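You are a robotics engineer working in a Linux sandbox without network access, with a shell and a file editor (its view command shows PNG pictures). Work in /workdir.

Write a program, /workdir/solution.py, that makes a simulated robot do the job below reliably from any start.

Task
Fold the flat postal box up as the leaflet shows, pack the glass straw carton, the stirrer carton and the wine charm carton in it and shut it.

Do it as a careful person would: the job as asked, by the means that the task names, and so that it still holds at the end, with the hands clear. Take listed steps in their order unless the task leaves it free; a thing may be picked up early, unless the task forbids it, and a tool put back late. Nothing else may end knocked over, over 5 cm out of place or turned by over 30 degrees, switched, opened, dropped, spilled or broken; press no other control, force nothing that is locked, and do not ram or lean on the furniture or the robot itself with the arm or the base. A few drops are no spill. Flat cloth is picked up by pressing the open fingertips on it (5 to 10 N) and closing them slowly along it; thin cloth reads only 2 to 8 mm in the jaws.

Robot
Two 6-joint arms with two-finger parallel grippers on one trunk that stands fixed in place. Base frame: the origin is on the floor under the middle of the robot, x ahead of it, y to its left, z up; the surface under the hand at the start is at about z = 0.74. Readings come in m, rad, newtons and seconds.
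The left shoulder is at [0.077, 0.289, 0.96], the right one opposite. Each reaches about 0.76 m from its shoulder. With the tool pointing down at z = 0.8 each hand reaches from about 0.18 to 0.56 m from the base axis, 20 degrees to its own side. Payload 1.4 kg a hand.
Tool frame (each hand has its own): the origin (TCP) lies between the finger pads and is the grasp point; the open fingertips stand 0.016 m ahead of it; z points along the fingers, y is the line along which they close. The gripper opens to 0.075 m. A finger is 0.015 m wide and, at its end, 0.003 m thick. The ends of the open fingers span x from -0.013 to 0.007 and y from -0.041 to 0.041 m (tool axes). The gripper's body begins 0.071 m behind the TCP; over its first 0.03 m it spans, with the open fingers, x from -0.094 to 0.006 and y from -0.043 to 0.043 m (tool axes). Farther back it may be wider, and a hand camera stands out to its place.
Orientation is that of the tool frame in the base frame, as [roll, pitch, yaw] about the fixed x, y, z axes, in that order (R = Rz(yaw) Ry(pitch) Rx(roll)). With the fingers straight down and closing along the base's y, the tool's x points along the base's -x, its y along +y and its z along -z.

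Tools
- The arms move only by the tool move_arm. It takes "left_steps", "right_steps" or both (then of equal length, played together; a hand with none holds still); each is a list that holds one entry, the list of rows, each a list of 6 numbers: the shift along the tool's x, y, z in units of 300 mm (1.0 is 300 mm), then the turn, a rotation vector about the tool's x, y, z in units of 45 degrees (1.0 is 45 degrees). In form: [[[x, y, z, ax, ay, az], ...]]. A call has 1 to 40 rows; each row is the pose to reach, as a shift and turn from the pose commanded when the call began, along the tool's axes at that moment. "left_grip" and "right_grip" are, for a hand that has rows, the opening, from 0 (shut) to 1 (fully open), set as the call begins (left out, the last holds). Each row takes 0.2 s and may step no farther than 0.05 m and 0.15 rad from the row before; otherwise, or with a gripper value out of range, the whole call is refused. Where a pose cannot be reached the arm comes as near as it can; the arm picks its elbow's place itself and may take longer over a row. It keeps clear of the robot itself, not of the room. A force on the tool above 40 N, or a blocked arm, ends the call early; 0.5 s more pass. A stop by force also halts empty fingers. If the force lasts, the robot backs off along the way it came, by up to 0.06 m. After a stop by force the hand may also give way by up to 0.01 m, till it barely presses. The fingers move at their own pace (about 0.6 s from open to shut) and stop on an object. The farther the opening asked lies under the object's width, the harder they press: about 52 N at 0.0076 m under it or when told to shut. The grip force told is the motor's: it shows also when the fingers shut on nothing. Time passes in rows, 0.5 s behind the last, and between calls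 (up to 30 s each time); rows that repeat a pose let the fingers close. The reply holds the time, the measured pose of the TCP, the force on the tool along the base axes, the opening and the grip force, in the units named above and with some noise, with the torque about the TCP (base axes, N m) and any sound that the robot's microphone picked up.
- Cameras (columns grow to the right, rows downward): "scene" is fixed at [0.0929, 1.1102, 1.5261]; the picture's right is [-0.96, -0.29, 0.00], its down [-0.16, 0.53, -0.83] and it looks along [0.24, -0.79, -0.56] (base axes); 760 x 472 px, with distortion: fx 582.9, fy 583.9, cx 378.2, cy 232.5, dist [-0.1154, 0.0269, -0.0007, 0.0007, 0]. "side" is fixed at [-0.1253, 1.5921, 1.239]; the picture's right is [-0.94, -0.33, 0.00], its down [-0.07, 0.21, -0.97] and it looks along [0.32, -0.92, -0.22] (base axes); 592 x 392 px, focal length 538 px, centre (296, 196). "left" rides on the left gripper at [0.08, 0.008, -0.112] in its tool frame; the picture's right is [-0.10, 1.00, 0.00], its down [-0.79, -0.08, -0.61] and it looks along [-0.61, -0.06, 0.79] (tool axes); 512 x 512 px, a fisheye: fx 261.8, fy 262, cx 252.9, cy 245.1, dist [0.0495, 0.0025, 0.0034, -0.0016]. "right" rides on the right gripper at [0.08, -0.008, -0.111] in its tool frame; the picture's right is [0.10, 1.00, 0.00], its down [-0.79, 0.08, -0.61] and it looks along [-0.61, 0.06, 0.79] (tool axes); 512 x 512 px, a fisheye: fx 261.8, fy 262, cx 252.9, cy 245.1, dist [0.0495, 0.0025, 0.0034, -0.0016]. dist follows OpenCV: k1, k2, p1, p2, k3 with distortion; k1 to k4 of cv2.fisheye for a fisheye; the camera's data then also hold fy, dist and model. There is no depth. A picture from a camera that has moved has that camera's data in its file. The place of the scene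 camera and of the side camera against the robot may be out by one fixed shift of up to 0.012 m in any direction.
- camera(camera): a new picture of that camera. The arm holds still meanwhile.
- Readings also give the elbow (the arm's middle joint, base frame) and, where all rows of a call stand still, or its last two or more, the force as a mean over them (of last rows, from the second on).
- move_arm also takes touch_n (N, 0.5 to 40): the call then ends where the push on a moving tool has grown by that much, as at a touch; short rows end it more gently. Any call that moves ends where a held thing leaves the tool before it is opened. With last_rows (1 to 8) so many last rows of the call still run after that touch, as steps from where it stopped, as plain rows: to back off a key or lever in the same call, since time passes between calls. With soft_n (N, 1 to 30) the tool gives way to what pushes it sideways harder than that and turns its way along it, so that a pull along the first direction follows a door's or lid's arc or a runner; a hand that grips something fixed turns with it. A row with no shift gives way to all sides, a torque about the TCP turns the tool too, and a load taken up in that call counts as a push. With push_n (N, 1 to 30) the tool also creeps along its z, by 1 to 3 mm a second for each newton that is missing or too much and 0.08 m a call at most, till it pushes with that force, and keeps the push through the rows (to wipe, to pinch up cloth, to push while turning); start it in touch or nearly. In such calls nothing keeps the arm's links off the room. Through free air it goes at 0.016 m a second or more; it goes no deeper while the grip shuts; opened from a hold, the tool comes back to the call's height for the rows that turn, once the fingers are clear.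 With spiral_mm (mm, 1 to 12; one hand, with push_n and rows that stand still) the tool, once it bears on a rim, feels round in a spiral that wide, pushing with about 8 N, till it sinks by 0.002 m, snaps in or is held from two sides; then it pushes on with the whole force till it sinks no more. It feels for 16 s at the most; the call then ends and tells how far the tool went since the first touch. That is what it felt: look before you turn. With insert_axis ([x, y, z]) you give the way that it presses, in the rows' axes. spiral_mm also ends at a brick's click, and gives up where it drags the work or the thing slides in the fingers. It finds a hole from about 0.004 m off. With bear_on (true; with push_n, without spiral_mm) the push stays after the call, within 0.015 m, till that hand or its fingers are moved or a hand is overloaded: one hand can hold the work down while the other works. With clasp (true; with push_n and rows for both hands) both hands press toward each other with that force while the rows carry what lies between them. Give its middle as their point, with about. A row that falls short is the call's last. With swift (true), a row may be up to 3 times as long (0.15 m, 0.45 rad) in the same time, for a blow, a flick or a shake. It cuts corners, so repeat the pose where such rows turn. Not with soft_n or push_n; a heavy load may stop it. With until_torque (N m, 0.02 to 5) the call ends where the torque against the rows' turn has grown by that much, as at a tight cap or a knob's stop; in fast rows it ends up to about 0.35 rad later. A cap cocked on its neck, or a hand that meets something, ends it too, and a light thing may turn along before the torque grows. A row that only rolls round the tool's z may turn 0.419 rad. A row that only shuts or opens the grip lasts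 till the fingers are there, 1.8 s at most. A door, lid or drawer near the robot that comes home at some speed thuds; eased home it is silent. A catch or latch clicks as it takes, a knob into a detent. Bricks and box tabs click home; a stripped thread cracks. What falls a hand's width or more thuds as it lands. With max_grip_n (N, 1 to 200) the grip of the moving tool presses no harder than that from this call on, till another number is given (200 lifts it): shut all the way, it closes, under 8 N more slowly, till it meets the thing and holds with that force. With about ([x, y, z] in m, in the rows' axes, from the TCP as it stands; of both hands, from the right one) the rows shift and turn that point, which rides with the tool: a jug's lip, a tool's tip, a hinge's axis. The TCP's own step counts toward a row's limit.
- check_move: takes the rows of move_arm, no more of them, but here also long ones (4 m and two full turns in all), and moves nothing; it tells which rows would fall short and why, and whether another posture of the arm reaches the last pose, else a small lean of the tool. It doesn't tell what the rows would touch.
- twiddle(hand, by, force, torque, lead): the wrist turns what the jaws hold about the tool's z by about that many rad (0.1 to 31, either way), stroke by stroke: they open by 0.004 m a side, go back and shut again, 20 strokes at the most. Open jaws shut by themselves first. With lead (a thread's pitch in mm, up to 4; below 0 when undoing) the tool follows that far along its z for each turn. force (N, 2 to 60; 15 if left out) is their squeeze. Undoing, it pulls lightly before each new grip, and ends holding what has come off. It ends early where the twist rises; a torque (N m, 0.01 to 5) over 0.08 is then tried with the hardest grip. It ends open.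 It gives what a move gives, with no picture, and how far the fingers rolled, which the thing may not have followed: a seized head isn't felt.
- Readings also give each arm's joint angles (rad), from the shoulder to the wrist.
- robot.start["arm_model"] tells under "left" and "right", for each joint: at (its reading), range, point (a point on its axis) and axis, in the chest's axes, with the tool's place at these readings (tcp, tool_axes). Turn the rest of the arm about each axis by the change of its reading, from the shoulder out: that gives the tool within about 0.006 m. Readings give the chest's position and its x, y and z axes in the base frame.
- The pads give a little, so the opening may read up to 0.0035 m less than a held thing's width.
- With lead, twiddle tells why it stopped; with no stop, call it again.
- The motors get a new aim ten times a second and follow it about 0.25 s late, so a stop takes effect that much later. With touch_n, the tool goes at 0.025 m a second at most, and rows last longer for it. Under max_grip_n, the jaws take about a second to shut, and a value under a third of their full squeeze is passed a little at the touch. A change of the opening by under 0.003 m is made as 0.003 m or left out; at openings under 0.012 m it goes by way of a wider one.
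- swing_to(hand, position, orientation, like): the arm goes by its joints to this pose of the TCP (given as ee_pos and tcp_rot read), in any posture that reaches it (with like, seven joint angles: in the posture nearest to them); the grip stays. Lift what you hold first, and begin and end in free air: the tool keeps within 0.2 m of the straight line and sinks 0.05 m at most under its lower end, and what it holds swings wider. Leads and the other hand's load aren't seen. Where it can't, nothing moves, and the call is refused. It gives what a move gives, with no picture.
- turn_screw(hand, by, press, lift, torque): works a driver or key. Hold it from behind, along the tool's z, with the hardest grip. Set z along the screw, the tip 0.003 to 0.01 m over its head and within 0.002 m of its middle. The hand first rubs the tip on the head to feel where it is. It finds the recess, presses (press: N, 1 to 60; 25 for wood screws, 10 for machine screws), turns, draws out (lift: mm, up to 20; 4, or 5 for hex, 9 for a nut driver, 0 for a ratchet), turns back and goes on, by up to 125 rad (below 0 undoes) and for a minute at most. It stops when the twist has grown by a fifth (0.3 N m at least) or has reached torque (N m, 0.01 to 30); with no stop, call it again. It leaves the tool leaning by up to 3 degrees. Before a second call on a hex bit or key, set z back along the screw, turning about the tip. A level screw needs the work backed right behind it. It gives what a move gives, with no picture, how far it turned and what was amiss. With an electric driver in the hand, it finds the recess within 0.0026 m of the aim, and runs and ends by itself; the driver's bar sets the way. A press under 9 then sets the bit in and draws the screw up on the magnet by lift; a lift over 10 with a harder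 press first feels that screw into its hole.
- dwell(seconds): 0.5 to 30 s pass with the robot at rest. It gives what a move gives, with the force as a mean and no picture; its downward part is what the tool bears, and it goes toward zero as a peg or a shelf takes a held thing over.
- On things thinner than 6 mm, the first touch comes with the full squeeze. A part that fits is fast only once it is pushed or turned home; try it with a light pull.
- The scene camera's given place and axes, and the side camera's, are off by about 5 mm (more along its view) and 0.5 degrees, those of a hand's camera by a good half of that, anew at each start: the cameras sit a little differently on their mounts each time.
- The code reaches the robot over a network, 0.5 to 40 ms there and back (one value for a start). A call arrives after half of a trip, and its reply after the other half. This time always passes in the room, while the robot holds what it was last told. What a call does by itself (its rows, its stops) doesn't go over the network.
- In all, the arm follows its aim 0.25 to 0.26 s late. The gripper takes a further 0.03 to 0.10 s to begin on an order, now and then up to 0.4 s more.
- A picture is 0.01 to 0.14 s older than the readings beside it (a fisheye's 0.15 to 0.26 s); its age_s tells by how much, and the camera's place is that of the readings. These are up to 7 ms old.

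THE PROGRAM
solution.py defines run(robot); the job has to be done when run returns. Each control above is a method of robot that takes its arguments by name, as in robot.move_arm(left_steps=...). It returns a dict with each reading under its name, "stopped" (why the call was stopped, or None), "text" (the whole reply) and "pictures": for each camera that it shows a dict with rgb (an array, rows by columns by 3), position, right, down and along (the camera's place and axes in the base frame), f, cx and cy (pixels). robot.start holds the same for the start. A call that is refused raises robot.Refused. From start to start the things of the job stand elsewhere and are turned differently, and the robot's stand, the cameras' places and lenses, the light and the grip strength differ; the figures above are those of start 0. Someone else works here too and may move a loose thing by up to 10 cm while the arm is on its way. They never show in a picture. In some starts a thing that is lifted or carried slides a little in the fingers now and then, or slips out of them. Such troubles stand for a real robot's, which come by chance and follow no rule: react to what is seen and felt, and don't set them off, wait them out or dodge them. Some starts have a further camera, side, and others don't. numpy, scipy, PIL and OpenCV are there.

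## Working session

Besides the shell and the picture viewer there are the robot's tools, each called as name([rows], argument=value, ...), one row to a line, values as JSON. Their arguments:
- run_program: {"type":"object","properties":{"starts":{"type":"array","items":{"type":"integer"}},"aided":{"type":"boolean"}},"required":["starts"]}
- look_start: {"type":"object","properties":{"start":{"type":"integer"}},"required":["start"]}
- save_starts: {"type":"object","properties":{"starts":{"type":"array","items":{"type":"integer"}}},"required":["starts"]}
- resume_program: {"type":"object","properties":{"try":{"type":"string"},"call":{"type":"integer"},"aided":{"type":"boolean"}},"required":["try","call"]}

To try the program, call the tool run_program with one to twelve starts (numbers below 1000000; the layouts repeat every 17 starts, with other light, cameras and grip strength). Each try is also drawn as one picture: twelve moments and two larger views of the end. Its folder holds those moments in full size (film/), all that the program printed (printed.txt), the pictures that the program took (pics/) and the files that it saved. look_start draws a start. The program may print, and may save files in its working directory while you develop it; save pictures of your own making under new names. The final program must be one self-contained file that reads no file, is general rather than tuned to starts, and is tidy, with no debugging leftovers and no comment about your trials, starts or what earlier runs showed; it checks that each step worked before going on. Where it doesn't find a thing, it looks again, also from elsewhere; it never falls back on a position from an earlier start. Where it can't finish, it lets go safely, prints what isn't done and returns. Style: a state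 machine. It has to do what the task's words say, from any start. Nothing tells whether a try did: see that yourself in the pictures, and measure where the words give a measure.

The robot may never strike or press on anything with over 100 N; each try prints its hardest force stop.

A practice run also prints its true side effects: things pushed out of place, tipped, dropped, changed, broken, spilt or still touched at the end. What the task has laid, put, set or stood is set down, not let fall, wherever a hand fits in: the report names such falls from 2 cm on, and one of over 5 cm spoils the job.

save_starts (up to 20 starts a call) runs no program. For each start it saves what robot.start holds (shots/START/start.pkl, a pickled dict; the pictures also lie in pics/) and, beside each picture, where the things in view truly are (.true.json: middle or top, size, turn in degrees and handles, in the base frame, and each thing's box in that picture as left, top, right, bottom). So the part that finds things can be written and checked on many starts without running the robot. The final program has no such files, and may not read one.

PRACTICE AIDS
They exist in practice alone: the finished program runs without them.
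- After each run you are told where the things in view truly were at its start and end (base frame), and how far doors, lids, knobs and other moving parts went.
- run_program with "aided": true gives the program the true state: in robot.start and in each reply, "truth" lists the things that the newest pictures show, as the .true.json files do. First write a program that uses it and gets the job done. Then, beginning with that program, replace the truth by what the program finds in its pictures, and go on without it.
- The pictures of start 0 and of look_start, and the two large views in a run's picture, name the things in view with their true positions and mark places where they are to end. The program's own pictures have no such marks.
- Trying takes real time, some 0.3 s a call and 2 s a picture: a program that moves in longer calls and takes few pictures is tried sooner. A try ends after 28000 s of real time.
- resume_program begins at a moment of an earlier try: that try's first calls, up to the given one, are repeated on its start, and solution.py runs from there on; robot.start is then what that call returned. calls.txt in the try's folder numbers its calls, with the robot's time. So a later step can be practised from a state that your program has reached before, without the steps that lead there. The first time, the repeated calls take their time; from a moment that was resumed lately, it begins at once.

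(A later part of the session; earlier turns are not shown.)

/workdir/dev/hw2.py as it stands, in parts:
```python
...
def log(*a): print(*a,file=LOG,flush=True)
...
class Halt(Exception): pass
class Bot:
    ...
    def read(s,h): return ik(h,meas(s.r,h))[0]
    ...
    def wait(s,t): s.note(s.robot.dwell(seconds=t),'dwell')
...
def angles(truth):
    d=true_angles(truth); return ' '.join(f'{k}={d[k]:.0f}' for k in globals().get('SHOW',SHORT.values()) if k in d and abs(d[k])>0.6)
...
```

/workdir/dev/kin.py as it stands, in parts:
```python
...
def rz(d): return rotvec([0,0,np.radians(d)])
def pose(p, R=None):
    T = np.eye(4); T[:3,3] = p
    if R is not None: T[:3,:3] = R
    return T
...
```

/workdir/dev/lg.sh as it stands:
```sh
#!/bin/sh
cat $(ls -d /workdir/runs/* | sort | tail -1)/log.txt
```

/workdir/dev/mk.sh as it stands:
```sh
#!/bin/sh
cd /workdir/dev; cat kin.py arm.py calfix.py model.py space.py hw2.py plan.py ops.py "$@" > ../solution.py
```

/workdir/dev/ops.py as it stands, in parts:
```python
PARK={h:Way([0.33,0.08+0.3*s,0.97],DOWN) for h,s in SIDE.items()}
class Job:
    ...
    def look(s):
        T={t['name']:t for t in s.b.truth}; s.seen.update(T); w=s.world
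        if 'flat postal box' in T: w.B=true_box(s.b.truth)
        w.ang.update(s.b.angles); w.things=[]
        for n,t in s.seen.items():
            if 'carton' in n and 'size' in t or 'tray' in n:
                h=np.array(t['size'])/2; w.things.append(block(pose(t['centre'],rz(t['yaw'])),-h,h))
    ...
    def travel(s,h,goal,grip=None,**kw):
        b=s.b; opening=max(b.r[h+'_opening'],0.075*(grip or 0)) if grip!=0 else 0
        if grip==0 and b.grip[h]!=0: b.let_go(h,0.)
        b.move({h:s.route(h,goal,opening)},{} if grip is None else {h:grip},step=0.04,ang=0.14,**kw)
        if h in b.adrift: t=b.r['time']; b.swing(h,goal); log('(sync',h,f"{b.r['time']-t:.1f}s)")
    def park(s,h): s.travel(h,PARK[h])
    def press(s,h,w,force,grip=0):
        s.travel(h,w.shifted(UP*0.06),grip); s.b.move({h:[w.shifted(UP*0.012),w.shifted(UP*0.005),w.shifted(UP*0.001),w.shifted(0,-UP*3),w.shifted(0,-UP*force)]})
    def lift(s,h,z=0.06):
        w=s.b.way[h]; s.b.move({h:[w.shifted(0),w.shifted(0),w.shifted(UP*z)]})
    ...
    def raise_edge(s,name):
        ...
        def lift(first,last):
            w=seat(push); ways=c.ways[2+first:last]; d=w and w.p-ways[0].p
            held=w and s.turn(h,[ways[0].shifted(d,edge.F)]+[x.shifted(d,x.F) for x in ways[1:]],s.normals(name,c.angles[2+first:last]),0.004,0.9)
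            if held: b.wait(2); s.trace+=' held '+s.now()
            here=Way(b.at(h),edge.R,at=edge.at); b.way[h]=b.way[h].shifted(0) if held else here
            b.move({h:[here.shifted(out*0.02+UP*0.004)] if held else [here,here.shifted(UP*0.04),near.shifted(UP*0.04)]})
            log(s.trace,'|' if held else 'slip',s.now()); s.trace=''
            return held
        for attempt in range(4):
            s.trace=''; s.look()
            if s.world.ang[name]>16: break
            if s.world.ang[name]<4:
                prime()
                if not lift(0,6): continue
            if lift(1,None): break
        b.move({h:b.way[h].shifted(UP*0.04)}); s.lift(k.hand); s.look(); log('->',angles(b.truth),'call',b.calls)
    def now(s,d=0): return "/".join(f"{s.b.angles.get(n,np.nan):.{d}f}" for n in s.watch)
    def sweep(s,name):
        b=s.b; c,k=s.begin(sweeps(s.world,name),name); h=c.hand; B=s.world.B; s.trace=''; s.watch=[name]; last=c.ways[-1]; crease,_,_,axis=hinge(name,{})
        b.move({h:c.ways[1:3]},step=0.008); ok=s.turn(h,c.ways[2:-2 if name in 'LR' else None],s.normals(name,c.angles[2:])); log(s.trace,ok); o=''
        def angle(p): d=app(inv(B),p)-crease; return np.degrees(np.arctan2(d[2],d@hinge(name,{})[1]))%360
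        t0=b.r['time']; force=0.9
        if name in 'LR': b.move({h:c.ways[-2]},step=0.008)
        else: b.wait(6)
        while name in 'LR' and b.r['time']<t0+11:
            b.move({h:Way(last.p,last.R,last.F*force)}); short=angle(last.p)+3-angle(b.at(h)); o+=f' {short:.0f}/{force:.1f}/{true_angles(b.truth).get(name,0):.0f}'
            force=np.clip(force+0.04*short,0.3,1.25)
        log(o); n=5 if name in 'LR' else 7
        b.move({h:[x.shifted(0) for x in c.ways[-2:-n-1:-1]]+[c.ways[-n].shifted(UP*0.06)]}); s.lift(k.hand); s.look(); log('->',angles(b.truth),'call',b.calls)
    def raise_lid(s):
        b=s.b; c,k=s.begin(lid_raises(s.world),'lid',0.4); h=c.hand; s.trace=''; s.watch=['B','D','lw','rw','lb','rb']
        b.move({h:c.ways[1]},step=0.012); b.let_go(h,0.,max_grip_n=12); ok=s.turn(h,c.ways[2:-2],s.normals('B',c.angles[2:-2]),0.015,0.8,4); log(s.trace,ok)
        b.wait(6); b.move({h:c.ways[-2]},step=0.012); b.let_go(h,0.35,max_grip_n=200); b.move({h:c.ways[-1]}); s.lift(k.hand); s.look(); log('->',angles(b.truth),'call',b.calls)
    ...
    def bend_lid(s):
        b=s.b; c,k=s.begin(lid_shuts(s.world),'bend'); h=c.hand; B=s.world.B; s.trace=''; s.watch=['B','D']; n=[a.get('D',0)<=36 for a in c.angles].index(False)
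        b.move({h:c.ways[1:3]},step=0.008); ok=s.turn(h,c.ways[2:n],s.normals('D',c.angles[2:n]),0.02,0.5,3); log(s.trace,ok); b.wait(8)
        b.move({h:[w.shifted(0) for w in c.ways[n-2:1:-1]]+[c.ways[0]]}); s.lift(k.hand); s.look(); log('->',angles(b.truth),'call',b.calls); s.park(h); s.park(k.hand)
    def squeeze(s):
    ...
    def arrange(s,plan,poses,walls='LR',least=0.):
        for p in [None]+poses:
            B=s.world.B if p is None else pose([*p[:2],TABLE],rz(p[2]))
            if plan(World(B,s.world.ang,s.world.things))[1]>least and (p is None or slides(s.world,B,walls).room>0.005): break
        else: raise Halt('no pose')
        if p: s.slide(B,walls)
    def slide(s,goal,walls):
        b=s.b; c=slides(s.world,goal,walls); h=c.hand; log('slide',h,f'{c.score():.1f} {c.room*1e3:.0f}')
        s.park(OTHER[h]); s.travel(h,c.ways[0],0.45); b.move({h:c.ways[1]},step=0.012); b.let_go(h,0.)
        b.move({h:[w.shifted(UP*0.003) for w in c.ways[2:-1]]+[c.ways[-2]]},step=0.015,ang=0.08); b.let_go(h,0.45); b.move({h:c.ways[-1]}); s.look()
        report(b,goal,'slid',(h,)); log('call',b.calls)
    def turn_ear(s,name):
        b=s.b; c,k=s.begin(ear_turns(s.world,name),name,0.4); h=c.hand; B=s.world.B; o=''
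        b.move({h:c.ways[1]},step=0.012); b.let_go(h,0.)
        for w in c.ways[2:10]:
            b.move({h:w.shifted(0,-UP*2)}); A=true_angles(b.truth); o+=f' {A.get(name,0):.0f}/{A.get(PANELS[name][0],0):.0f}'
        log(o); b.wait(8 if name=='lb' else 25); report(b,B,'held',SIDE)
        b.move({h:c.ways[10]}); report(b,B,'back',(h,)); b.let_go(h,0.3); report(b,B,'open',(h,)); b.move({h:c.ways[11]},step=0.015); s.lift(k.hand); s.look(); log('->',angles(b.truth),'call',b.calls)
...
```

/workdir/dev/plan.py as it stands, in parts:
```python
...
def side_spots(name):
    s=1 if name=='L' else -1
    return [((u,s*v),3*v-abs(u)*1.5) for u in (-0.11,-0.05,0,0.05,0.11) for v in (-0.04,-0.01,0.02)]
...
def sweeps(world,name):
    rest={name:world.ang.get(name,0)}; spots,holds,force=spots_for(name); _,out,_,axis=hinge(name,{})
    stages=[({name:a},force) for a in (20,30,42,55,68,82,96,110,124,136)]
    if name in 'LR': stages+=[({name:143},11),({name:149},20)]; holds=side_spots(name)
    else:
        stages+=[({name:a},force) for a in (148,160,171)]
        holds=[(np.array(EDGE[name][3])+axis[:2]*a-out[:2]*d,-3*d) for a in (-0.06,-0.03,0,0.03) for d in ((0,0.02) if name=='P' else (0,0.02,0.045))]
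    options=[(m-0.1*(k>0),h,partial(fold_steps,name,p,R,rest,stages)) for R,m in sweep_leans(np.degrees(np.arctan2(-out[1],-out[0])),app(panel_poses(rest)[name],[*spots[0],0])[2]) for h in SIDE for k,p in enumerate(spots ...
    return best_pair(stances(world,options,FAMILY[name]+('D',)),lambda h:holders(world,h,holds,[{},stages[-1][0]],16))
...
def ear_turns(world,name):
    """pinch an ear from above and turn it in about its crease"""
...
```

```bash
cd /workdir/dev; ./lg.sh
```

```text
set lw left score 1.2 rooms 18 21 20 F 10 z [-0.0039  0.1593 -0.9872] hold [-0.03   0.05   0.001]
(sync left 0.7s)
(sync right 0.7s)
T=80 L=89 R=90 lb=93 rb=93 B=41 D=-1 lw=64 P=102
-> T=80 L=89 R=90 lb=93 rb=93 B=41 D=-2 lw=82 P=102 call 612
set rw left score 0.8 rooms 8 21 48 F 10 z [-0.0177 -0.1146 -0.9933] hold [-0.03   0.05   0.001]
T=80 L=89 R=90 lb=93 rb=93 B=40 D=-1 rw=64 P=102
-> T=80 L=89 R=90 lb=93 rb=93 B=40 D=-1 rw=81 P=102 call 625
bend left score 2.0 rooms 19 31 30 F 10 z [-0.6691  0.     -0.7431] hold [-0.0725  0.06    0.057 ]
 40/-1(-0,2;0.0) 46/-0(1,1;0.0) 52/1(2,1;-0.2) 58/2(3,1;-0.6) 64/2(1,1;-1.0) 70/3(0,1;-1.2) 75/4(-0,2;-1.3) 81/4(-0,3;-1.2) 86/5(0,2;-1.1) 90/8(-0,4;-1.2) 91/13(-1,6;-1.0) 91/19(-0,8;-0.7) 91/28(-2,8;-0.7) True
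-> T=80 L=89 R=90 lb=93 B=45 D=13 lw=83 rw=81 P=102 call 649
squeeze 0.7527954995175381 [('right', np.float64(0.012800236733248763), array([ 0.2424, -0.5198, -0.8192])), ('left', np.float64(0.008255673257101998), array([-0.4394,  0.3687, -0.8192]))]
touch t=1275 | l (153 -107 140) e(-0 1 -3) F(1 -0 1) g0 | r (151 107 141) e(-1 0 -2) F(-0 1 1) g0 | box 0 -0 1 0 0 T=80 L=89 R=90 lb=93 rb=93 B=45 D=13 lw=85 rw=81 P=102
3 3 31 2 ; 0 0 0 | 0 -28 28 ; 0 0 0 | 42/12/103/107 box 1 17 0 1
3 1 10 4 ; -2 -22 -2 | -1 -12 9 ; -0 20 -20 | 40/11/102/100 box 2 17 0 2
3 4 8 1 ; -0 -26 -5 | -1 -4 8 ; -1 27 -20 | 40/11/102/100 box 2 17 0 2
4 5 7 -2 ; 1 -27 -5 | -2 -4 9 ; -2 28 -20 | 40/11/102/100 box 2 17 0 2
4 6 7 -0 ; 1 -27 -4 | -2 -4 10 ; -3 28 -20 | 40/11/102/100 box 2 17 0 2
4 6 7 -0 ; 1 -27 -4 | -2 -4 9 ; -3 28 -20 | 40/11/102/100 box 2 17 0 2
5 3 6 -5 ; 1 -27 -4 | -8 -0 2 ; -3 28 -20 | 40/11/102/100 box 2 17 0 2
5 4 7 -1 ; 2 -28 -0 | -5 -2 3 ; 1 26 -20 | 40/11/102/100 box 2 17 0 2
5 4 4 2 ; 2 -28 0 | -5 -3 1 ; 2 24 -20 | 40/11/102/100 box 2 17 0 2
6 5 5 -3 ; 2 -28 -1 | -3 -5 1 ; 3 24 -20 | 40/11/102/100 box 2 17 0 2
6 3 5 2 ; 2 -28 1 | -3 -3 2 ; 2 24 -20 | 40/11/102/100 box 2 17 0 2
6 3 5 -1 ; 2 -28 -0 | -3 -4 2 ; 2 24 -20 | 40/11/102/100 box 2 17 0 2
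7 6 7 -3 ; 3 -28 0 | -0 -4 3 ; 2 24 -20 | 40/11/102/100 box 2 17 0 2
7 6 7 -2 ; 3 -28 2 | -1 -3 3 ; 1 25 -20 | 40/11/102/100 box 2 17 0 2
7 6 7 0 ; 3 -28 4 | -3 -3 4 ; 0 26 -20 | 40/11/102/100 box 2 17 0 2
8 5 4 -2 ; 3 -28 3 | -0 -4 7 ; 1 26 -20 | 40/11/102/100 box 2 17 0 2
8 5 6 -0 ; 2 -28 5 | -1 -3 5 ; -1 27 -20 | 40/11/102/100 box 2 17 0 2
8 5 6 -0 ; 2 -28 5 | -2 -2 6 ; -2 27 -20 | 40/11/102/100 box 2 17 0 2
9 7 10 -0 ; 2 -28 5 | -1 -4 8 ; -2 28 -20 | 40/11/102/100 box 2 17 0 2
9 7 9 1 ; 2 -28 5 | -2 -3 8 ; -3 28 -20 | 40/11/102/100 box 2 17 0 2
9 7 9 -1 ; 3 -28 5 | -2 -3 7 ; -3 28 -20 | 40/11/102/100 box 2 17 0 2
10 9 10 -1 ; 3 -28 6 | -1 -4 9 ; -3 28 -20 | 40/11/102/100 box 2 17 0 2
10 8 9 -0 ; 2 -28 6 | -1 -4 9 ; -3 28 -20 | 40/11/102/100 box 2 17 0 2
10 7 8 1 ; 2 -28 6 | -1 -4 9 ; -3 28 -20 | 40/11/102/100 box 2 17 0 2
11 7 9 0 ; 2 -28 6 | -0 -4 9 ; -3 28 -20 | 40/11/102/100 box 2 17 0 2
11 6 9 0 ; 2 -28 6 | -0 -4 9 ; -3 28 -20 | 40/11/102/100 box 2 17 0 2
11 7 9 -0 ; 2 -28 6 | -0 -4 9 ; -3 28 -20 | 40/11/102/100 box 2 17 0 2
12 8 9 1 ; 3 -28 6 | -0 -5 10 ; -3 28 -20 | 40/11/102/100 box 2 17 0 2
12 9 10 -1 ; 2 -28 5 | -1 -5 10 ; -3 28 -20 | 40/11/102/100 box 2 17 0 2
12 9 11 1 ; 2 -28 6 | -1 -5 10 ; -3 28 -20 | 40/11/102/100 box 2 17 0 2
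13 9 11 -2 ; 2 -28 6 | -1 -6 11 ; -3 28 -20 | 40/11/102/100 box 2 17 0 2
13 10 13 -1 ; 3 -28 7 | -1 -6 11 ; -3 28 -20 | 40/11/102/100 box 2 17 0 2
13 9 12 -1 ; 3 -28 8 | -1 -6 11 ; -3 28 -20 | 40/11/102/100 box 2 17 0 2
call 687
free t=1308 | box 1 17 1 1 0 T=80 L=89 R=90 lb=93 rb=93 B=40 D=11 lw=102 rw=100
free t=1316 | box 1 17 1 1 0 T=80 L=89 R=90 lb=93 rb=93 B=40 D=11 lw=102 rw=100
call 691
calls 691
```

```bash
cd /workdir/runs; for r in 033 035 037 041 044 054 055; do echo "== $r"; sed -n '/^START=/,$p' ${r}_start0/solution.py; done; echo; cat 054_start0/log.txt | cut -c1-260; cat 055_start0/log.txt | cut -c1-300
```

```text
== 033
START='0'; RESUME=(32,90)
def need(ok):
    if not ok: raise Halt('failed')
def experiment(b):
    j=Job(b); j.look(); w=j.world
    j.slide(pose([0.40,0.23,TABLE],rz(80)),'LR')
    for e in ('lf','rf','lb','rb'): j.turn_ear(e); need(w.ang[e]>55)
== 035
START='0'; RESUME=(34,206)
def experiment(b):
    j=Job(b); j.look(); w=j.world
    c,k=j.roll_front()
    b.pic('scene','a'); b.pic('side','b')
== 037
START='0'; RESUME=(32,28)
def need(ok):
    if not ok: raise Halt('failed')
def experiment(b):
    j=Job(b); j.look(); w=j.world
    j.sweep('L')
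    j.raise_edge('R'); need(w.ang['R']>4)
    j.sweep('R')
    j.slide(pose([0.39,0.23,TABLE],rz(85)),'LR')
    for e in ('lf','rf','lb','rb'):
        for k in range(3):
            if w.ang.get(e,0)<65: j.arrange(lambda w:ear_turns(w,e),[(0.39,0.25,90),(0.37,0.2,70),(0.42,0.17,60)],least=-0.5); j.turn_ear(e)
        need(w.ang[e]>55)
    j.slide(pose([0.41,0.19,TABLE],rz(85)),'LR')
    j.raise_edge('I')
    c,k=j.roll_front()
    b.pic('scene','a'); b.pic('side','b')
== 041
START='0'; RESUME=(37,250)
def experiment(b):
    j=Job(b); j.look(); w=j.world; B=w.B; h='right'; k='left'
    c=b.way[h]; R=c.R; sg=np.sign(R[:,1]@B[:3,0]); outer=TIP-[0,sg*0.02,0]
    p=app(B,[-0.0766-0.0015,0,0.003])
    b.move({h:Way(p,R,-UP*5,outer)},step=0.005); report(b,B,'down',(h,))
    j.lift(k,0.015); report(b,B,'lifted',(h,))
    for o in (0.030,0.02,0.012):
        b.move({h:Way(p,R,-UP*5,TIP-[0,sg*max(o,0.01)/2,0])},{h:o/0.075},step=0.005); report(b,B,'close',(h,)); log(b.r['text'][-200:] if 'click' in b.r['text'] else '',b.r[h+'_grasp_force'])
    j.look(); c=top_presses(w,k,j.arm_balls(h)); log(c.room,c.ways[0].R[:,2]@B[:3,:3],app(inv(B),c.ways[0].p)); t=c.ways[0]
    j.travel(k,t.shifted(UP*0.025)); b.move({k:[t.shifted(UP*0.008),t.shifted(UP*0.003),t.shifted(0,-UP*3)]}); log('call',b.calls)
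    for f in (8,14,20,26):
        b.move({k:t.shifted(0,-UP*f)}); report(b,B,'press',SIDE); log('CLICK' if 'click' in b.r['text'] else '',b.r[h+'_grasp_force'])
    b.let_go(h,0.); report(b,B,'clamp',SIDE); log('CLICK' if 'click' in b.r['text'] else '',b.r[h+'_grasp_force'])
    b.pic('scene','a')
    b.let_go(h,0.6); report(b,B,'open',(h,)); j.lift(k,0.02); report(b,B,'up',(h,)); j.park(k); b.let_go(h,1.); j.lift(h,0.08); report(b,B,'up',(h,))
    b.pic('scene','b')
== 044
START='0'; RESUME=(41,271); SHOW=('T','L','R','lb','rb','B','D','lw','rw','P')
def experiment(b):
    j=Job(b); j.look(); w=j.world; w.ang['rf']=90
    j.slide(pose([0.46,0.10,TABLE],rz(110)),'LR')
    j.raise_edge('P'); j.crease('P')
    j.slide(pose([0.52,0.14,TABLE],rz(160)),'LR')
    for n in ('lw','rw'): j.raise_edge(n); j.crease(n)
    b.pic('scene','a')
== 054
START='0'; RESUME=(52,522); SHOW=('T','L','R','lb','rb','B','D','lw','rw','P')
def experiment(b):
    j=Job(b); j.look(); w=j.world; w.ang['rf']=90
    j.turn_ear('lb'); j.turn_ear('rb')
    j.raise_lid()
== 055
START='0'; RESUME=(54,562); SHOW=('T','L','R','lb','rb','B','D','lw','rw','P')
def experiment(b):
    j=Job(b); j.look(); w=j.world; w.ang['rf']=90
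    j.raise_lid()
    j.shut()

lb left score 0.7 rooms 9 16 26 F 12 z [ 0.092  -0.4839 -0.8703] hold [ 0.    -0.065  0.001]
(sync left 0.7s)
(sync right 0.7s)
 79/89 90/89 100/89 111/89 122/90 133/90 144/90 156/90
held t=1013 | l (35 83 46) e(2 0 -0) F(-0 -0 -2) g2 | r (2 -66 7) e(2 -1 6) F(1 -0 -13) g0 | box 1 -0 1 0 0 T=80 L=90 R=89 lb=156 rb=77 B=5 lw=102 rw=99
back t=1016 | l (72 58 47) e(1 0 1) F(-0 -0 -1) g2 | box 1 -0 1 0 0 T=80 L=89 R=89 lb=93 rb=77 B=5 lw=102 rw=99
open t=1017 | l (70 58 47) e(-0 1 0) F(-0 0 0) g22 | box 1 -0 1 0 0 T=80 L=89 R=89 lb=93 rb=77 B=5 lw=102 rw=99
-> T=80 L=89 R=89 lb=93 rb=77 B=5 lw=102 P=102 call 543
rb left score -6.6 rooms 6 4 -30 F 12 z [-0.0578 -0.2607 -0.9637] hold [-0.05   0.065  0.001]
 78/89 89/89 100/89 111/89 122/89 133/89 144/89 156/90
held t=1070 | l (42 -87 48) e(1 -1 1) F(-1 -0 -2) g2 | r (-49 66 5) e(1 1 4) F(0 -0 -14) g0 | box -0 -0 1 -1 0 T=80 L=89 R=90 lb=93 rb=156 B=5 rw=99 P=102
back t=1072 | l (71 -67 48) e(-0 -2 1) F(0 0 -0) g2 | box -0 -0 1 -1 0 T=80 L=89 R=90 lb=93 rb=94 B=5 rw=99 P=102
open t=1074 | l (71 -65 46) e(0 0 -0) F(-0 0 1) g22 | box -0 -0 1 -1 0 T=80 L=89 R=90 lb=93 rb=93 B=5 rw=99 P=102
-> T=80 L=89 R=90 lb=93 rb=93 B=5 lw=102 rw=99 call 562
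lid left score 0.1 rooms 12 7 12 F 12 z [ 0.081  -0.1495 -0.9854] hold [0.    0.05  0.001]
 3/2/nan/98/93/93(-3,1;0.0) 11/-1/nan/98/93/93(-5,2;0.0) 16/-2/nan/98/93/93(-5,1;0.6) 21/-4/nan/98/93/93(-6,1;1.2) 27/-8/nan/98/93/93(-6,3;2.0) 30/-10/nan/97/93/93(-7,5;2.9) 34/-12/nan/96/93/93(-5,8;3.9) 38/-13/nan/95/93/93(-6,8;4.0) 43/-14/nan/94/93/93(-5,9;4
-> T=80 L=89 R=90 lb=93 rb=93 B=32 D=-9 rw=98 P=102 call 588
calls 588
lid left score 0.1 rooms 12 7 12 F 12 z [ 0.081  -0.1495 -0.9854] hold [0.    0.05  0.001]
(sync left 0.8s)
(sync right 0.7s)
 4/1/nan/98/93/93(-2,1;0.0) 10/-0/nan/98/93/93(-4,2;0.0) 16/-2/nan/98/93/93(-4,4;0.6) 21/-1/nan/98/93/93(-3,2;1.2) 27/0/nan/98/93/93(-1,3;1.6) 33/0/nan/98/93/93(-2,2;1.8) 40/0/nan/98/93/93(-0,3;2.1) 47/1/nan/98/93/93(-1,2;2.1) 54/1/nan/98/93/93(-1,2;2.3) 62/1/nan/98/93/93(2,3;2.5) 72/-1/nan/98/93/93
-> T=80 L=89 R=90 lb=93 rb=93 B=41 rw=99 P=102 call 589
shut left score 1.5 rooms 30 34 23 F 10 z [-0.265  -0.4589 -0.848 ] hold [-0.0725  0.      0.057 ]
 nan/-1/102/99/106(-18,21;0.0) False call 596
  t=1142 | l (238 51 121) e(27 -1 5) F(-5 -1 -3) g0 | box -1 0 1 -0 0 T=80 L=89 R=90 lb=93 rb=93 D=-1 lw=102 rw=99 P=106
 36/-1/102/99/105(5,7;0.0) 33/-1/102/99/105(3,9;0.0) 30/-2/102/99/105(3,10;-0.6) 28/-2/102/99/105(2,11;-1.2) 25/-2/102/99/105(2,10;-1.5) 23/-2/102/99/105(1,9;-1.8) 25/-2/102/99/104(1,6;-2.0) 26/-2/102/99/104(1,5;-2.3) True call 606
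  t=1154 | l (-34 44 60) e(1 1 -1) F(0 0 2) g0 | box -260 -99 13 25 8 T=79 L=89 R=90 lb=92 rb=93 B=26 D=-2 lw=102 rw=99 P=104
pressed t=1155 | l (-32 75 33) e(4 35 -28) F(0 0 -1) g0 | box -261 -100 8 25 5 T=79 L=89 R=90 lb=92 rb=93 B=29 D=-2 lw=102 rw=99 P=103
free t=1169 | l (-36 40 120) e(1 -0 -1) F(-0 0 1) g0 | box -261 -100 8 25 5 T=79 L=89 R=90 lb=92 rb=93 B=29 D=-2 lw=102 rw=99 P=103
calls 612
```

```bash
cd /workdir/dev; python3 - <<'E'
s=open('plan.py').read()
s=s.replace("""    stages=[({name:a},force) for a in (20,30,42,55,68,82,96,110,124,136)]
    if name in 'LR': stages+=[({name:143},11),({name:149},20)]; holds=side_spots(name)
    else:
        stages+=[({name:a},force) for a in (148,160,171)]
""","""    stages=[({name:a},force) for a in (20,30,42,55,68,82,96,110,124,136)]
    if name in 'LR': stages+=[({name:143},11),({name:149},20)]; holds=side_spots(name)
    else:
        stages=stages[:7]+[({name:108},force)]
""")
open('plan.py','w').write(s)
s=open('ops.py').read()
s=s.replace("""log(o); n=5 if name in 'LR' else 7""","""log(o); n=5 if name in 'LR' else min(5,len(c.ways)-2)""")
s=s.replace("""b.wait(8 if name=='lb' else 25)""","b.wait(8)")
s=s.replace("""    def park(s,h): s.travel(h,PARK[h])
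""","""    def park(s,h): s.travel(h,PARK[h])
    def done(s,c,k):
        s.lift(k.hand); s.look(); s.park(c.hand); s.park(k.hand); log('->',angles(s.b.truth),'call',s.b.calls)
""")
s=s.replace("""s.lift(k.hand); s.look(); log('->',angles(b.truth),'call',b.calls); s.park(h); s.park(k.hand)""","s.done(c,k)")
s=s.replace("""s.lift(k.hand); s.look(); log('->',angles(b.truth),'call',b.calls)""","s.done(c,k)")
open('ops.py','w').write(s)
E
cat > e1.py <<'E'
START='0'; RESUME=(41,271); SHOW=('T','L','R','lb','rb','B','D','lw','rw','P')
def need(ok):
    if not ok: raise Halt('failed')
def experiment(b):
    j=Job(b); j.look(); w=j.world; w.ang['rf']=90
    for e in ('lb','rb'):
        j.arrange(lambda w:ear_turns(w,e),[(0.39,0.25,90),(0.37,0.2,70),(0.42,0.17,60),(0.418,0.117,55)],least=-0.5); j.turn_ear(e); need(w.ang[e]>85)
    j.slide(pose([0.46,0.10,TABLE],rz(110)),'LR')
    j.raise_edge('P'); need(w.ang['P']>12); j.sweep('P')
    j.slide(pose([0.52,0.14,TABLE],rz(160)),'LR')
    for n in ('lw','rw'): j.raise_edge(n); need(w.ang[n]>12); j.sweep(n)
    j.arrange(lid_raises,[(0.43,0.12,130),(0.45,0.12,100),(0.418,0.117,55),(0.40,0.15,30)],least=0); j.raise_lid()
E
./mk.sh e1.py
```

```text
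(no output)
```

resume_program(try="041_start0", call=271, aided=true)

```text
start 0: the program ran to its end; ended at 770 s after 115 calls; force stops 0; side effects: none; picture: runs/060_start0/film.png
truly, at the start (base frame, m): flat postal box middle [0.393, 0.166, 0.741], turned -92.0 degrees; glass straw carton middle [0.25, -0.158, 0.753], turned 71.0 degrees; flat postal box inside top [0.395, 0.166, 0.743], turned -92.0 degrees; stirrer carton middle [0.319, -0.185, 0.753], turned 68.0 degrees; wine charm carton middle [0.387, -0.213, 0.754], turned 65.0 degrees; white order tray middle [0.319, -0.185, 0.746], turned 68.0 degrees; flat postal box front wall middle [0.29, 0.169, 0.741], turned to -0.0 degrees (shut 90.0, open 0.0); flat postal box wall top middle [0.26, 0.17, 0.741], turned to -0.0 degrees (shut 90.0, open 0.0); flat postal box right front ear middle [0.287, 0.041, 0.741], turned to -0.0 degrees (shut 90.0, open 0.0); flat postal box inner wall middle [0.231, 0.171, 0.741], turned to 0.0 degrees (shut 90.0, open 0.0); flat postal box right side middle [0.39, 0.038, 0.741], turned to 0.0 degrees (shut 90.0, open 0.0); flat postal box left front ear middle [0.295, 0.297, 0.741], turned to -0.0 degrees (shut 90.0, open 0.0); flat postal box back wall middle [0.497, 0.162, 0.741], turned to -0.0 degrees (shut 90.0, open 0.0); flat postal box left side middle [0.397, 0.294, 0.741], turned to 0.0 degrees (shut 90.0, open 0.0); flat postal box right back ear middle [0.492, 0.035, 0.741], turned to 0.0 degrees (shut 90.0, open 0.0); flat postal box left back ear middle [0.5, 0.29, 0.741], turned to 0.0 degrees (shut 90.0, open 0.0)
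truly, at the end (base frame, m): flat postal box middle [0.451, 0.094, 0.742], turned 17.0 degrees; glass straw carton middle [0.25, -0.158, 0.753], turned 71.0 degrees; flat postal box inside top [0.45, 0.095, 0.743], turned 17.0 degrees; stirrer carton middle [0.319, -0.185, 0.753], turned 68.0 degrees; wine charm carton middle [0.387, -0.213, 0.754], turned 65.0 degrees; white order tray middle [0.319, -0.185, 0.746], turned 68.0 degrees; flat postal box lid flap middle [0.366, 0.376, 0.742], turned to 0.0 degrees (shut 90.0, open 0.0); flat postal box lid middle [0.393, 0.286, 0.741], turned to 0.0 degrees (shut 90.0, open 0.0); flat postal box left lid wing middle [0.279, 0.256, 0.742], turned to 0.1 degrees (shut 90.0, open 0.0); flat postal box right lid wing middle [0.504, 0.323, 0.742], turned to 0.4 degrees (shut 90.0, open 0.0); flat postal box left front ear middle [0.402, 0.003, 0.768], turned to 89.6 degrees (shut 90.0, open 0.0); flat postal box back wall middle [0.421, 0.193, 0.742], turned to -0.0 degrees (shut 90.0, open 0.0); flat postal box left back ear middle [0.361, 0.142, 0.768], turned to 92.7 degrees (shut 90.0, open 0.0); flat postal box right back ear middle [0.499, 0.186, 0.768], turned to 87.6 degrees (shut 90.0, open 0.0); flat postal box wall top middle [0.472, 0.023, 0.795], turned to 80.4 degrees (shut 90.0, open 0.0); flat postal box front wall middle [0.473, 0.02, 0.768], turned to 89.5 degrees (shut 90.0, open 0.0)
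truly, parts that move: flat postal box front wall turns from 90 (shut) to 0 (open) degrees: -0 at the start, -5.6 to 91.8 on the way, 89.5 at the end; flat postal box wall top turns from 90 (shut) to 0 (open) degrees: -0 at the start, -1.4 to 80.8 on the way, 80.4 at the end; flat postal box right front ear turns from 90 (shut) to 0 (open) degrees: -0 at the start, -74.6 to 126.3 on the way, 89.6 at the end; flat postal box inner wall turns from 90 (shut) to 0 (open) degrees: 0 at the start, -1.2 to 123.2 on the way, 98.7 at the end; flat postal box right side turns from 90 (shut) to 0 (open) degrees: 0 at the start, 0 to 160 on the way, 89.2 at the end; flat postal box left front ear turns from 90 (shut) to 0 (open) degrees: -0 at the start, -71.7 to 134.8 on the way, 89.6 at the end; flat postal box back wall turns from 90 (shut) to 0 (open) degrees: -0 at the start, -1.9 to 1.5 on the way, -0 at the end; flat postal box left side turns from 90 (shut) to 0 (open) degrees: 0 at the start, 0 to 159.1 on the way, 89.9 at the end
```

```bash
cd /workdir/dev; ./lg.sh | cut -c1-420
```

```text
slide left 1.0 25
(sync right 0.7s)
(sync left 0.8s)
slid t=552 | l (-1 104 87) e(-1 1 -1) F(0 0 1) g34 | box -2 2 2 0 0 T=81 L=89 R=89 lb=79 rb=76
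call 280
lb left score 0.2 rooms 10 16 4 F 12 z [ 0.0498 -0.2455 -0.9681] hold [ 0.    -0.065  0.001]
 79/89 90/89 100/89 112/89 123/89 133/90 145/89 156/90
held t=588 | l (42 88 46) e(2 2 -1) F(-1 0 1) g2 | r (1 -61 8) e(1 4 7) F(2 -1 -14) g0 | box 0 -1 1 1 0 T=81 L=90 R=89 lb=156 rb=76
back t=590 | l (72 67 46) e(2 2 -1) F(-0 -0 1) g2 | box 1 -0 1 -0 0 T=81 L=90 R=89 lb=93 rb=76
open t=592 | l (72 67 46) e(1 2 -1) F(-0 0 1) g22 | box 1 -0 1 -0 0 T=81 L=90 R=89 lb=93 rb=76
-> T=81 L=90 lb=93 rb=76 call 303
rb left score 0.2 rooms 6 5 5 F 12 z [ 0.     -0.0087 -1.    ] hold [-0.05   0.065  0.001]
 76/89 87/89 99/89 110/89 121/89 132/89 144/89 147/89
held t=646 | l (42 -82 47) e(2 5 0) F(-2 -2 -1) g2 | r (-52 67 5) e(-2 2 4) F(1 -1 -14) g0 | box -2 0 1 1 0 T=81 L=90 R=89 lb=93 rb=147
back t=649 | l (71 -64 47) e(-0 1 1) F(0 -0 -1) g2 | box -2 0 1 1 0 T=81 L=90 R=89 lb=93 rb=93
open t=650 | l (71 -64 47) e(-0 1 1) F(0 -0 -1) g22 | box -2 0 1 1 0 T=81 L=90 R=89 lb=93 rb=88
-> T=81 L=90 lb=93 rb=88 call 324
slide left 1.0 25
slid t=678 | l (-0 104 86) e(-0 2 -2) F(0 -0 1) g34 | box 1 4 1 0 0 T=81 L=90 R=89 lb=93 rb=88
call 331
lift P left score -1.8 rooms 60 32 21 F 10 z [-0.0687  0.1736 -0.9824] hold [0.18  0.045 0.001]
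 seat 0.4 -0.6 0.0: 0.7=0.0 0.7=0.0 0.9=0.0 0.9=0.0 2.0=1.5 | 1.4 seat -0.5 -0.4 1.2: 2(1,1;0.0) 3(-2,1;0.0) 0(3,31;0.7) slip 0
 seat -4.7 -0.4 0.4: 0.7=0.4 0.9=0.4 0.9=0.4 1.8=0.4 2.4=0.6 | 0.7 seat -4.8 -0.5 0.7: 1(1,1;0.0) 0(1,28;0.0) slip 0
 seat -4.7 -0.4 0.3: 1.1=0.3 1.1=0.3 1.2=0.3 1.3=0.3 2.9=0.9 | 0.9 seat -4.7 -0.6 0.9: 1(1,1;0.0) 0(4,37;0.0) slip 0
 seat -4.4 -0.6 0.2: 0.7=0.2 0.7=0.2 0.9=0.2 1.2=0.2 1.0=0.2 2.0=0.2 | 0.6 seat -4.7 -0.5 0.6: 1(0,1;0.0) 0(3,34;0.0) slip 0
-> T=80 lb=93 rb=88 call 386
HALT failed
calls 386
```

```bash
cd /workdir/runs; ls | tail -30 | tr '\n' ' '; echo; for r in 04[4-9]_* 05[0-2]_*; do echo "== $r"; grep -E "^lift|seat" $r/log.txt | cut -c1-330; done; python3 -c "import mujoco" 2>&1 | tail -1
```

```text
036_start0 037_start0 038_start0 039_start0 040_start0 041_start0 042_start0 043_start1 043_start2 043_start3 043_start4 043_start5 043_start6 044_start0 045_start0 046_start0 047_start0 048_start0 049_start0 050_start0 051_start0 052_start0 053_start0 054_start0 055_start0 056_start0 057_start0 058_start0 059_start0 060_start0 
== 044_start0
lift P left score 0.9 rooms 46 34 21 F 13 z [-0.0698 -0.     -0.9976] hold [0.18  0.045 0.001]
lift lw right score 1.7 rooms 22 38 27 F 19 z [ 0.     -0.0698 -0.9976] hold [ 0.2   -0.02   0.001]
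lift rw left score 1.4 rooms 45 26 18 F 17 z [ 0.      0.0698 -0.9976] hold [0.218 0.02  0.001]
== 045_start0
lift lw right score 1.7 rooms 22 38 27 F 19 z [ 0.     -0.0698 -0.9976] hold [ 0.2   -0.02   0.001]
seat 3.7 1.0 0: 12(5,0) .10(3,4) .10(3,6) 10(1,8) | 0
seat 3.8 1.0 0: 0(51,0) | 0
seat 3.9 0.7 0: 11(4,0) .8(2,3) 11(1,4) 0(42,5) | 0
seat 4.2 0.6 0: 0(46,0) | 0
seat 4.2 0.4 0: 11(5,0) .11(5,4) 9(1,7) 0(51,8) | 0
lift rw left score 1.4 rooms 46 26 17 F 17 z [ 0.      0.0698 -0.9976] hold [0.218 0.02  0.001]
seat -0.1 -1.6 0: 0(3,0) .0(3,2) 2(4,4) .4(2,6) | 1
seat 0.4 -1.6 1: 1(3,0) 1(5,2) .5(2,5) 12(1,6) 15(2,7) 23(0,8) 28(2,8) 31(6,9) .31(6,13) .31(6,17) | 11
lift D left score 0.8 rooms 23 14 6 F 9 z [-0.0698 -0.     -0.9976] hold [-0.01   0.04   0.001]
seat 11.2 -2.2 0/-0/103: 0/-0/103(6,0) .0/-0/103(5,4) .0/-0/103(10,8) 1/1/103(13,11) | 0/0/103
seat 13.3 -2.0 0/-0/103: 0/-0/103(6,0) .0/-0/103(5,4) .0/-0/103(7,8) 0/-0/103(15,11) | 0/-0/103
seat 13.6 -2.0 0/-0/103: 0/-0/103(6,0) .0/-0/103(6,4) .0/-0/103(8,8) 0/-0/103(14,11) | 0/-0/103
seat 11.7 -2.0 0/-0/103: 0/-0/103(6,0) .0/-0/103(6,4) .0/-0/103(10,8) 1/1/103(12,11) .1/1/103(12,14) 3/3/103(11,15) 5/4/103(11,15) 8/7/103(11,16) 10/9/103(11,16) 0/-0/103(19,16) | 0/-0/103
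seat 13.4 -2.3 0/-0/103: 0/-0/103(6,0) .0/-0/103(6,4) .0/-0/103(8,8) 0/-0/103(14,11) | 0/-0/103
== 046_start0
lift lw right score 1.7 rooms 22 38 27 F 19 z [ 0.     -0.0698 -0.9976] hold [ 0.2   -0.02   0.001]
0 0 4 x0.007 low leads seat 4.0 0.6: 1[-0.2] 4[-0.2] 8[-0.5] 0[34.2] up0 | -> 0.1
8 10 4 x0.007 low leads seat 3.9 0.9: 2[-0.7] 6[-0.9] 6[2.6] 0[41.2] up0 | -> 0.3
8 -10 4 x0.007 high leads seat 6.0 0.9: 0[12.4] up-3 | -> 0.0
-8 10 4 x-0.005 high leads seat -43.0 11.3: 0[19.7] up-3 | -> 0.0
-8 -10 4 x-0.005 low leads seat 4.5 1.1: 2[-0.2] 7[0.2] 0[28.6] up-1 | -> 0.2
0 0 0 x-0.005 low leads seat -46.9 9.2: 0[17.3] up-3 | -> 0.1
0 0 10 x0.007 low leads seat 4.2 1.0: 2[-0.5] 6[-1.0] 0[31.2] up-1 | -> 0.4
lift rw left score 1.4 rooms 47 26 17 F 17 z [ 0.      0.0698 -0.9976] hold [0.218 0.02  0.001]
0 0 4 x0.007 high leads seat -0.7 -1.3: 0[-0.4] 0[-0.3] 0[-0.1] 0[-0.1] 0[-0.2] 0[-0.0] 0[0.0] 0[0.2] 0[0.2] 0[0.4] 1[0.5] 3[0.5] 6[0.2] 11[0.5] up10 | P12=11[0.4] P10=0[7.9] -> 0.1
8 10 4 x0.007 low leads seat -0.7 -1.3: -0[-0.2] -0[-0.1] 0[-0.1] 0[0.1] 0[0.4] 0[0.5] 0[0.6] 0[0.5] 0[0.4] 0[0.7] 0[0.4] 2[0.5] 5[0.5] 9[0.4] up10 | P12=9[0.7] P10=0[7.8] -> 0.2
8 -10 4 x0.007 high leads seat 1.8 -1.3: 0[-0.5] 0[-0.2] 0[-0.2] 0[-0.2] 0[-0.2] 0[-0.1] 0[-0.0] 0[-0.1] 0[0.4] 1[0.4] 5[0.3] 1[4.6] up8 | -> 0.6
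-8 10 4 x-0.005 high leads seat 1.4 -1.1: 1[-0.6] 1[-0.5] 1[-0.4] 1[-0.3] 1[-0.3] 1[-0.3] 1[-0.1] 1[-0.1] 1[-0.1] 1[-0.1] 2[-0.2] 0[3.6] up8 | -> 0.1
-8 -10 4 x-0.005 low leads seat -0.2 -1.2: -0[-0.3] -0[-0.3] -0[-0.1] -0[-0.1] -0[0.0] 0[0.0] 0[0.2] 0[0.5] 0[0.3] 0[0.4] 1[0.6] 1[0.5] 4[0.4] 8[0.4] up10 | P12=8[0.7] P10=0[8.4] -> 0.2
0 0 0 x-0.005 low leads seat -0.1 0.7: 1[-0.8] 2[-0.5] 2[-0.4] 2[-0.4] 2[-0.4] 2[-0.4] 2[0.1] 0[1.5] up4 | -> 0.1
0 0 10 x0.007 high leads seat 0.5 -1.0: 0[0.3] 0[0.3] 0[0.5] 0[0.4] 0[0.4] 0[0.5] 0[0.4] 0[0.5] 0[0.5] 0[0.4] 0[0.4] 0[0.5] 1[0.5] 3[0.5] up10 | -> 1.3
== 047_start0
lift lw right score 1.7 rooms 21 37 21 F 21 z [ 0.     -0.0698 -0.9976] hold [ 0.2   -0.02   0.001]
 seat 2.2 0.8 0.0: 0.7=0.4 1.5=1.9 1.7=2.0 3.2=4.0 | 1.5 seat 3.6 2.4 2.6: 17(7,-1;0) .14(5,-0;-5) 14(2,0;-8) 27(8,-1;-10) .25(6,-1;-15) .24(5,-1;-19) 22(-1,-0;-23) 22(-5,-1;-22) .26(-1,-1;-19) 30(-4,-1;-18) 38(-3,-1;-15) | 14
lift rw left score -0.9 rooms 54 4 4 F 17 z [-0.0145  0.0682 -0.9976] hold [0.236 0.02  0.001]
 seat 2.5 -1.2 0.1: 0.7=0.1 0.6=0.1 0.8=0.1 0.8=0.1 0.8=0.2 0.9=0.2 1.2=0.7 1.6=1.2 2.9=2.7 | 1.4 seat 2.1 -1.3 1.4: 1(-3,-0;0) 4(-3,-1;2) 12(-1,-2;4) 16(-1,-2;4) 21(-1,-3;5) 28(-1,-3;6) 40(2,-3;7) | 15
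lift D left score 0.8 rooms 23 14 6 F 10 z [-0.0698 -0.     -0.9976] hold [-0.01   0.04   0.001]
 seat -1.0 -0.8 0.0/-0.0/102.9: 1/1/103(-1,-0;0) 2/2/103(0,-0;1) 4/4/103(0,-1;1) 5/6/103(0,-1;0) 8/8/103(1,-1;0) 10/11/103(-0,-2;-1) 14/15/103(1,-2;-0) 15/22/103(-1,-3;-1) 15/32/103(1,-5;-0) 0/nan/102(5,-9;-1) .0/nan/102(4,-9;-4) 0/9/nan(1,-7;-7) 0/9/nan(1,-5;-8) 0/9/nan(-1,-3;-8) 0/9/nan(-1,-3;-7) 0/9/nan(0,-3;-6) | 0/nan/102
== 048_start0
lift lw right score 1.0 rooms 22 32 15 F 14 z [ 0.342  -0.0655 -0.9374] hold [ 0.218 -0.02   0.001]
 seat 0.3 1.4 0.2: 0.6=0.3 0.4=0.3 0.1=0.3 0.5=0.5 0.5=0.8 0.7=1.0 2.8=3.8 | 0.8 seat 0.3 1.8 0.7: 2(-3,-0;0) 6(-2,-1;2) 15(2,-0;3) 16(-2,-1;2) 23(-1,-1;3) 30(-0,-1;4) 11(41,-38;4) | 11
== 049_start0
lift lw right score 1.0 rooms 22 32 15 F 14 z [ 0.342  -0.0655 -0.9374] hold [ 0.218 -0.02   0.001]
 seat 0.3 1.4 0.3: 0.6=0.3 0.4=0.3 0.4=0.3 0.1=0.4 0.4=0.6 1.1=1.2 2.6=4.1 | 1.1 seat 0.1 1.6 1.1: 1(-3,0;0) 6(-2,-0;2) 13(0,-0;3) 15(-2,-0;3) 20(-2,-1;5) 29(1,-0;6) held 29 | 11
lift rw left score 0.4 rooms 45 4 15 F 12 z [ 0.      0.0698 -0.9976] hold [0.2   0.02  0.001]
 seat -1.2 -0.8 0.2: 0.1=0.1 0.3=0.1 0.1=0.1 0.4=0.2 0.3=0.2 0.8=0.7 0.8=0.9 2.6=3.5 | 1.1 seat -1.0 -0.9 1.0: 2(-2,-1;0) 8(0,-0;1) 14(0,-0;1) 18(-0,-1;1) 22(-1,-1;1) 27(-1,-1;1) held 27 | 10
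== 050_start0
lift D left score 1.9 rooms 36 20 95 F 10 z [-0.0698 -0.     -0.9976] hold [-0.03   0.     0.001]
 seat -0.3 -0.8 nan/-0.0/102.9: nan/-0/103(0,1;0.0) nan/1/103(-2,1;0.0) nan/2/103(-0,1;0.7) nan/4/103(-2,2;0.7) nan/5/103(-0,2;1.4) nan/6/103(1,2;1.4) nan/8/103(1,2;1.2) nan/10/103(2,2;0.9) nan/10/103(0,2;0.4) nan/12/103(-1,2;0.3) nan/13/103(-1,2;0.5) nan/15/103(0,3;0.7) nan/18/103(1,3;0.6) nan/22/103(1,4;0.5) nan/25/103(0,5;0.3
== 051_start0
== 052_start0
lift lw right score 0.6 rooms 29 5 7 F 14 z [ 0.1736 -0.0687 -0.9824] hold [ 0.2   -0.02   0.001]
 seat -0.6 1.3 12.4: 13(-0,0;0.0) 25(5,1;0.0) 36(5,3;-0.7) 67(15,12;-1.2) 81(10,25;-3.0) slip 41
```

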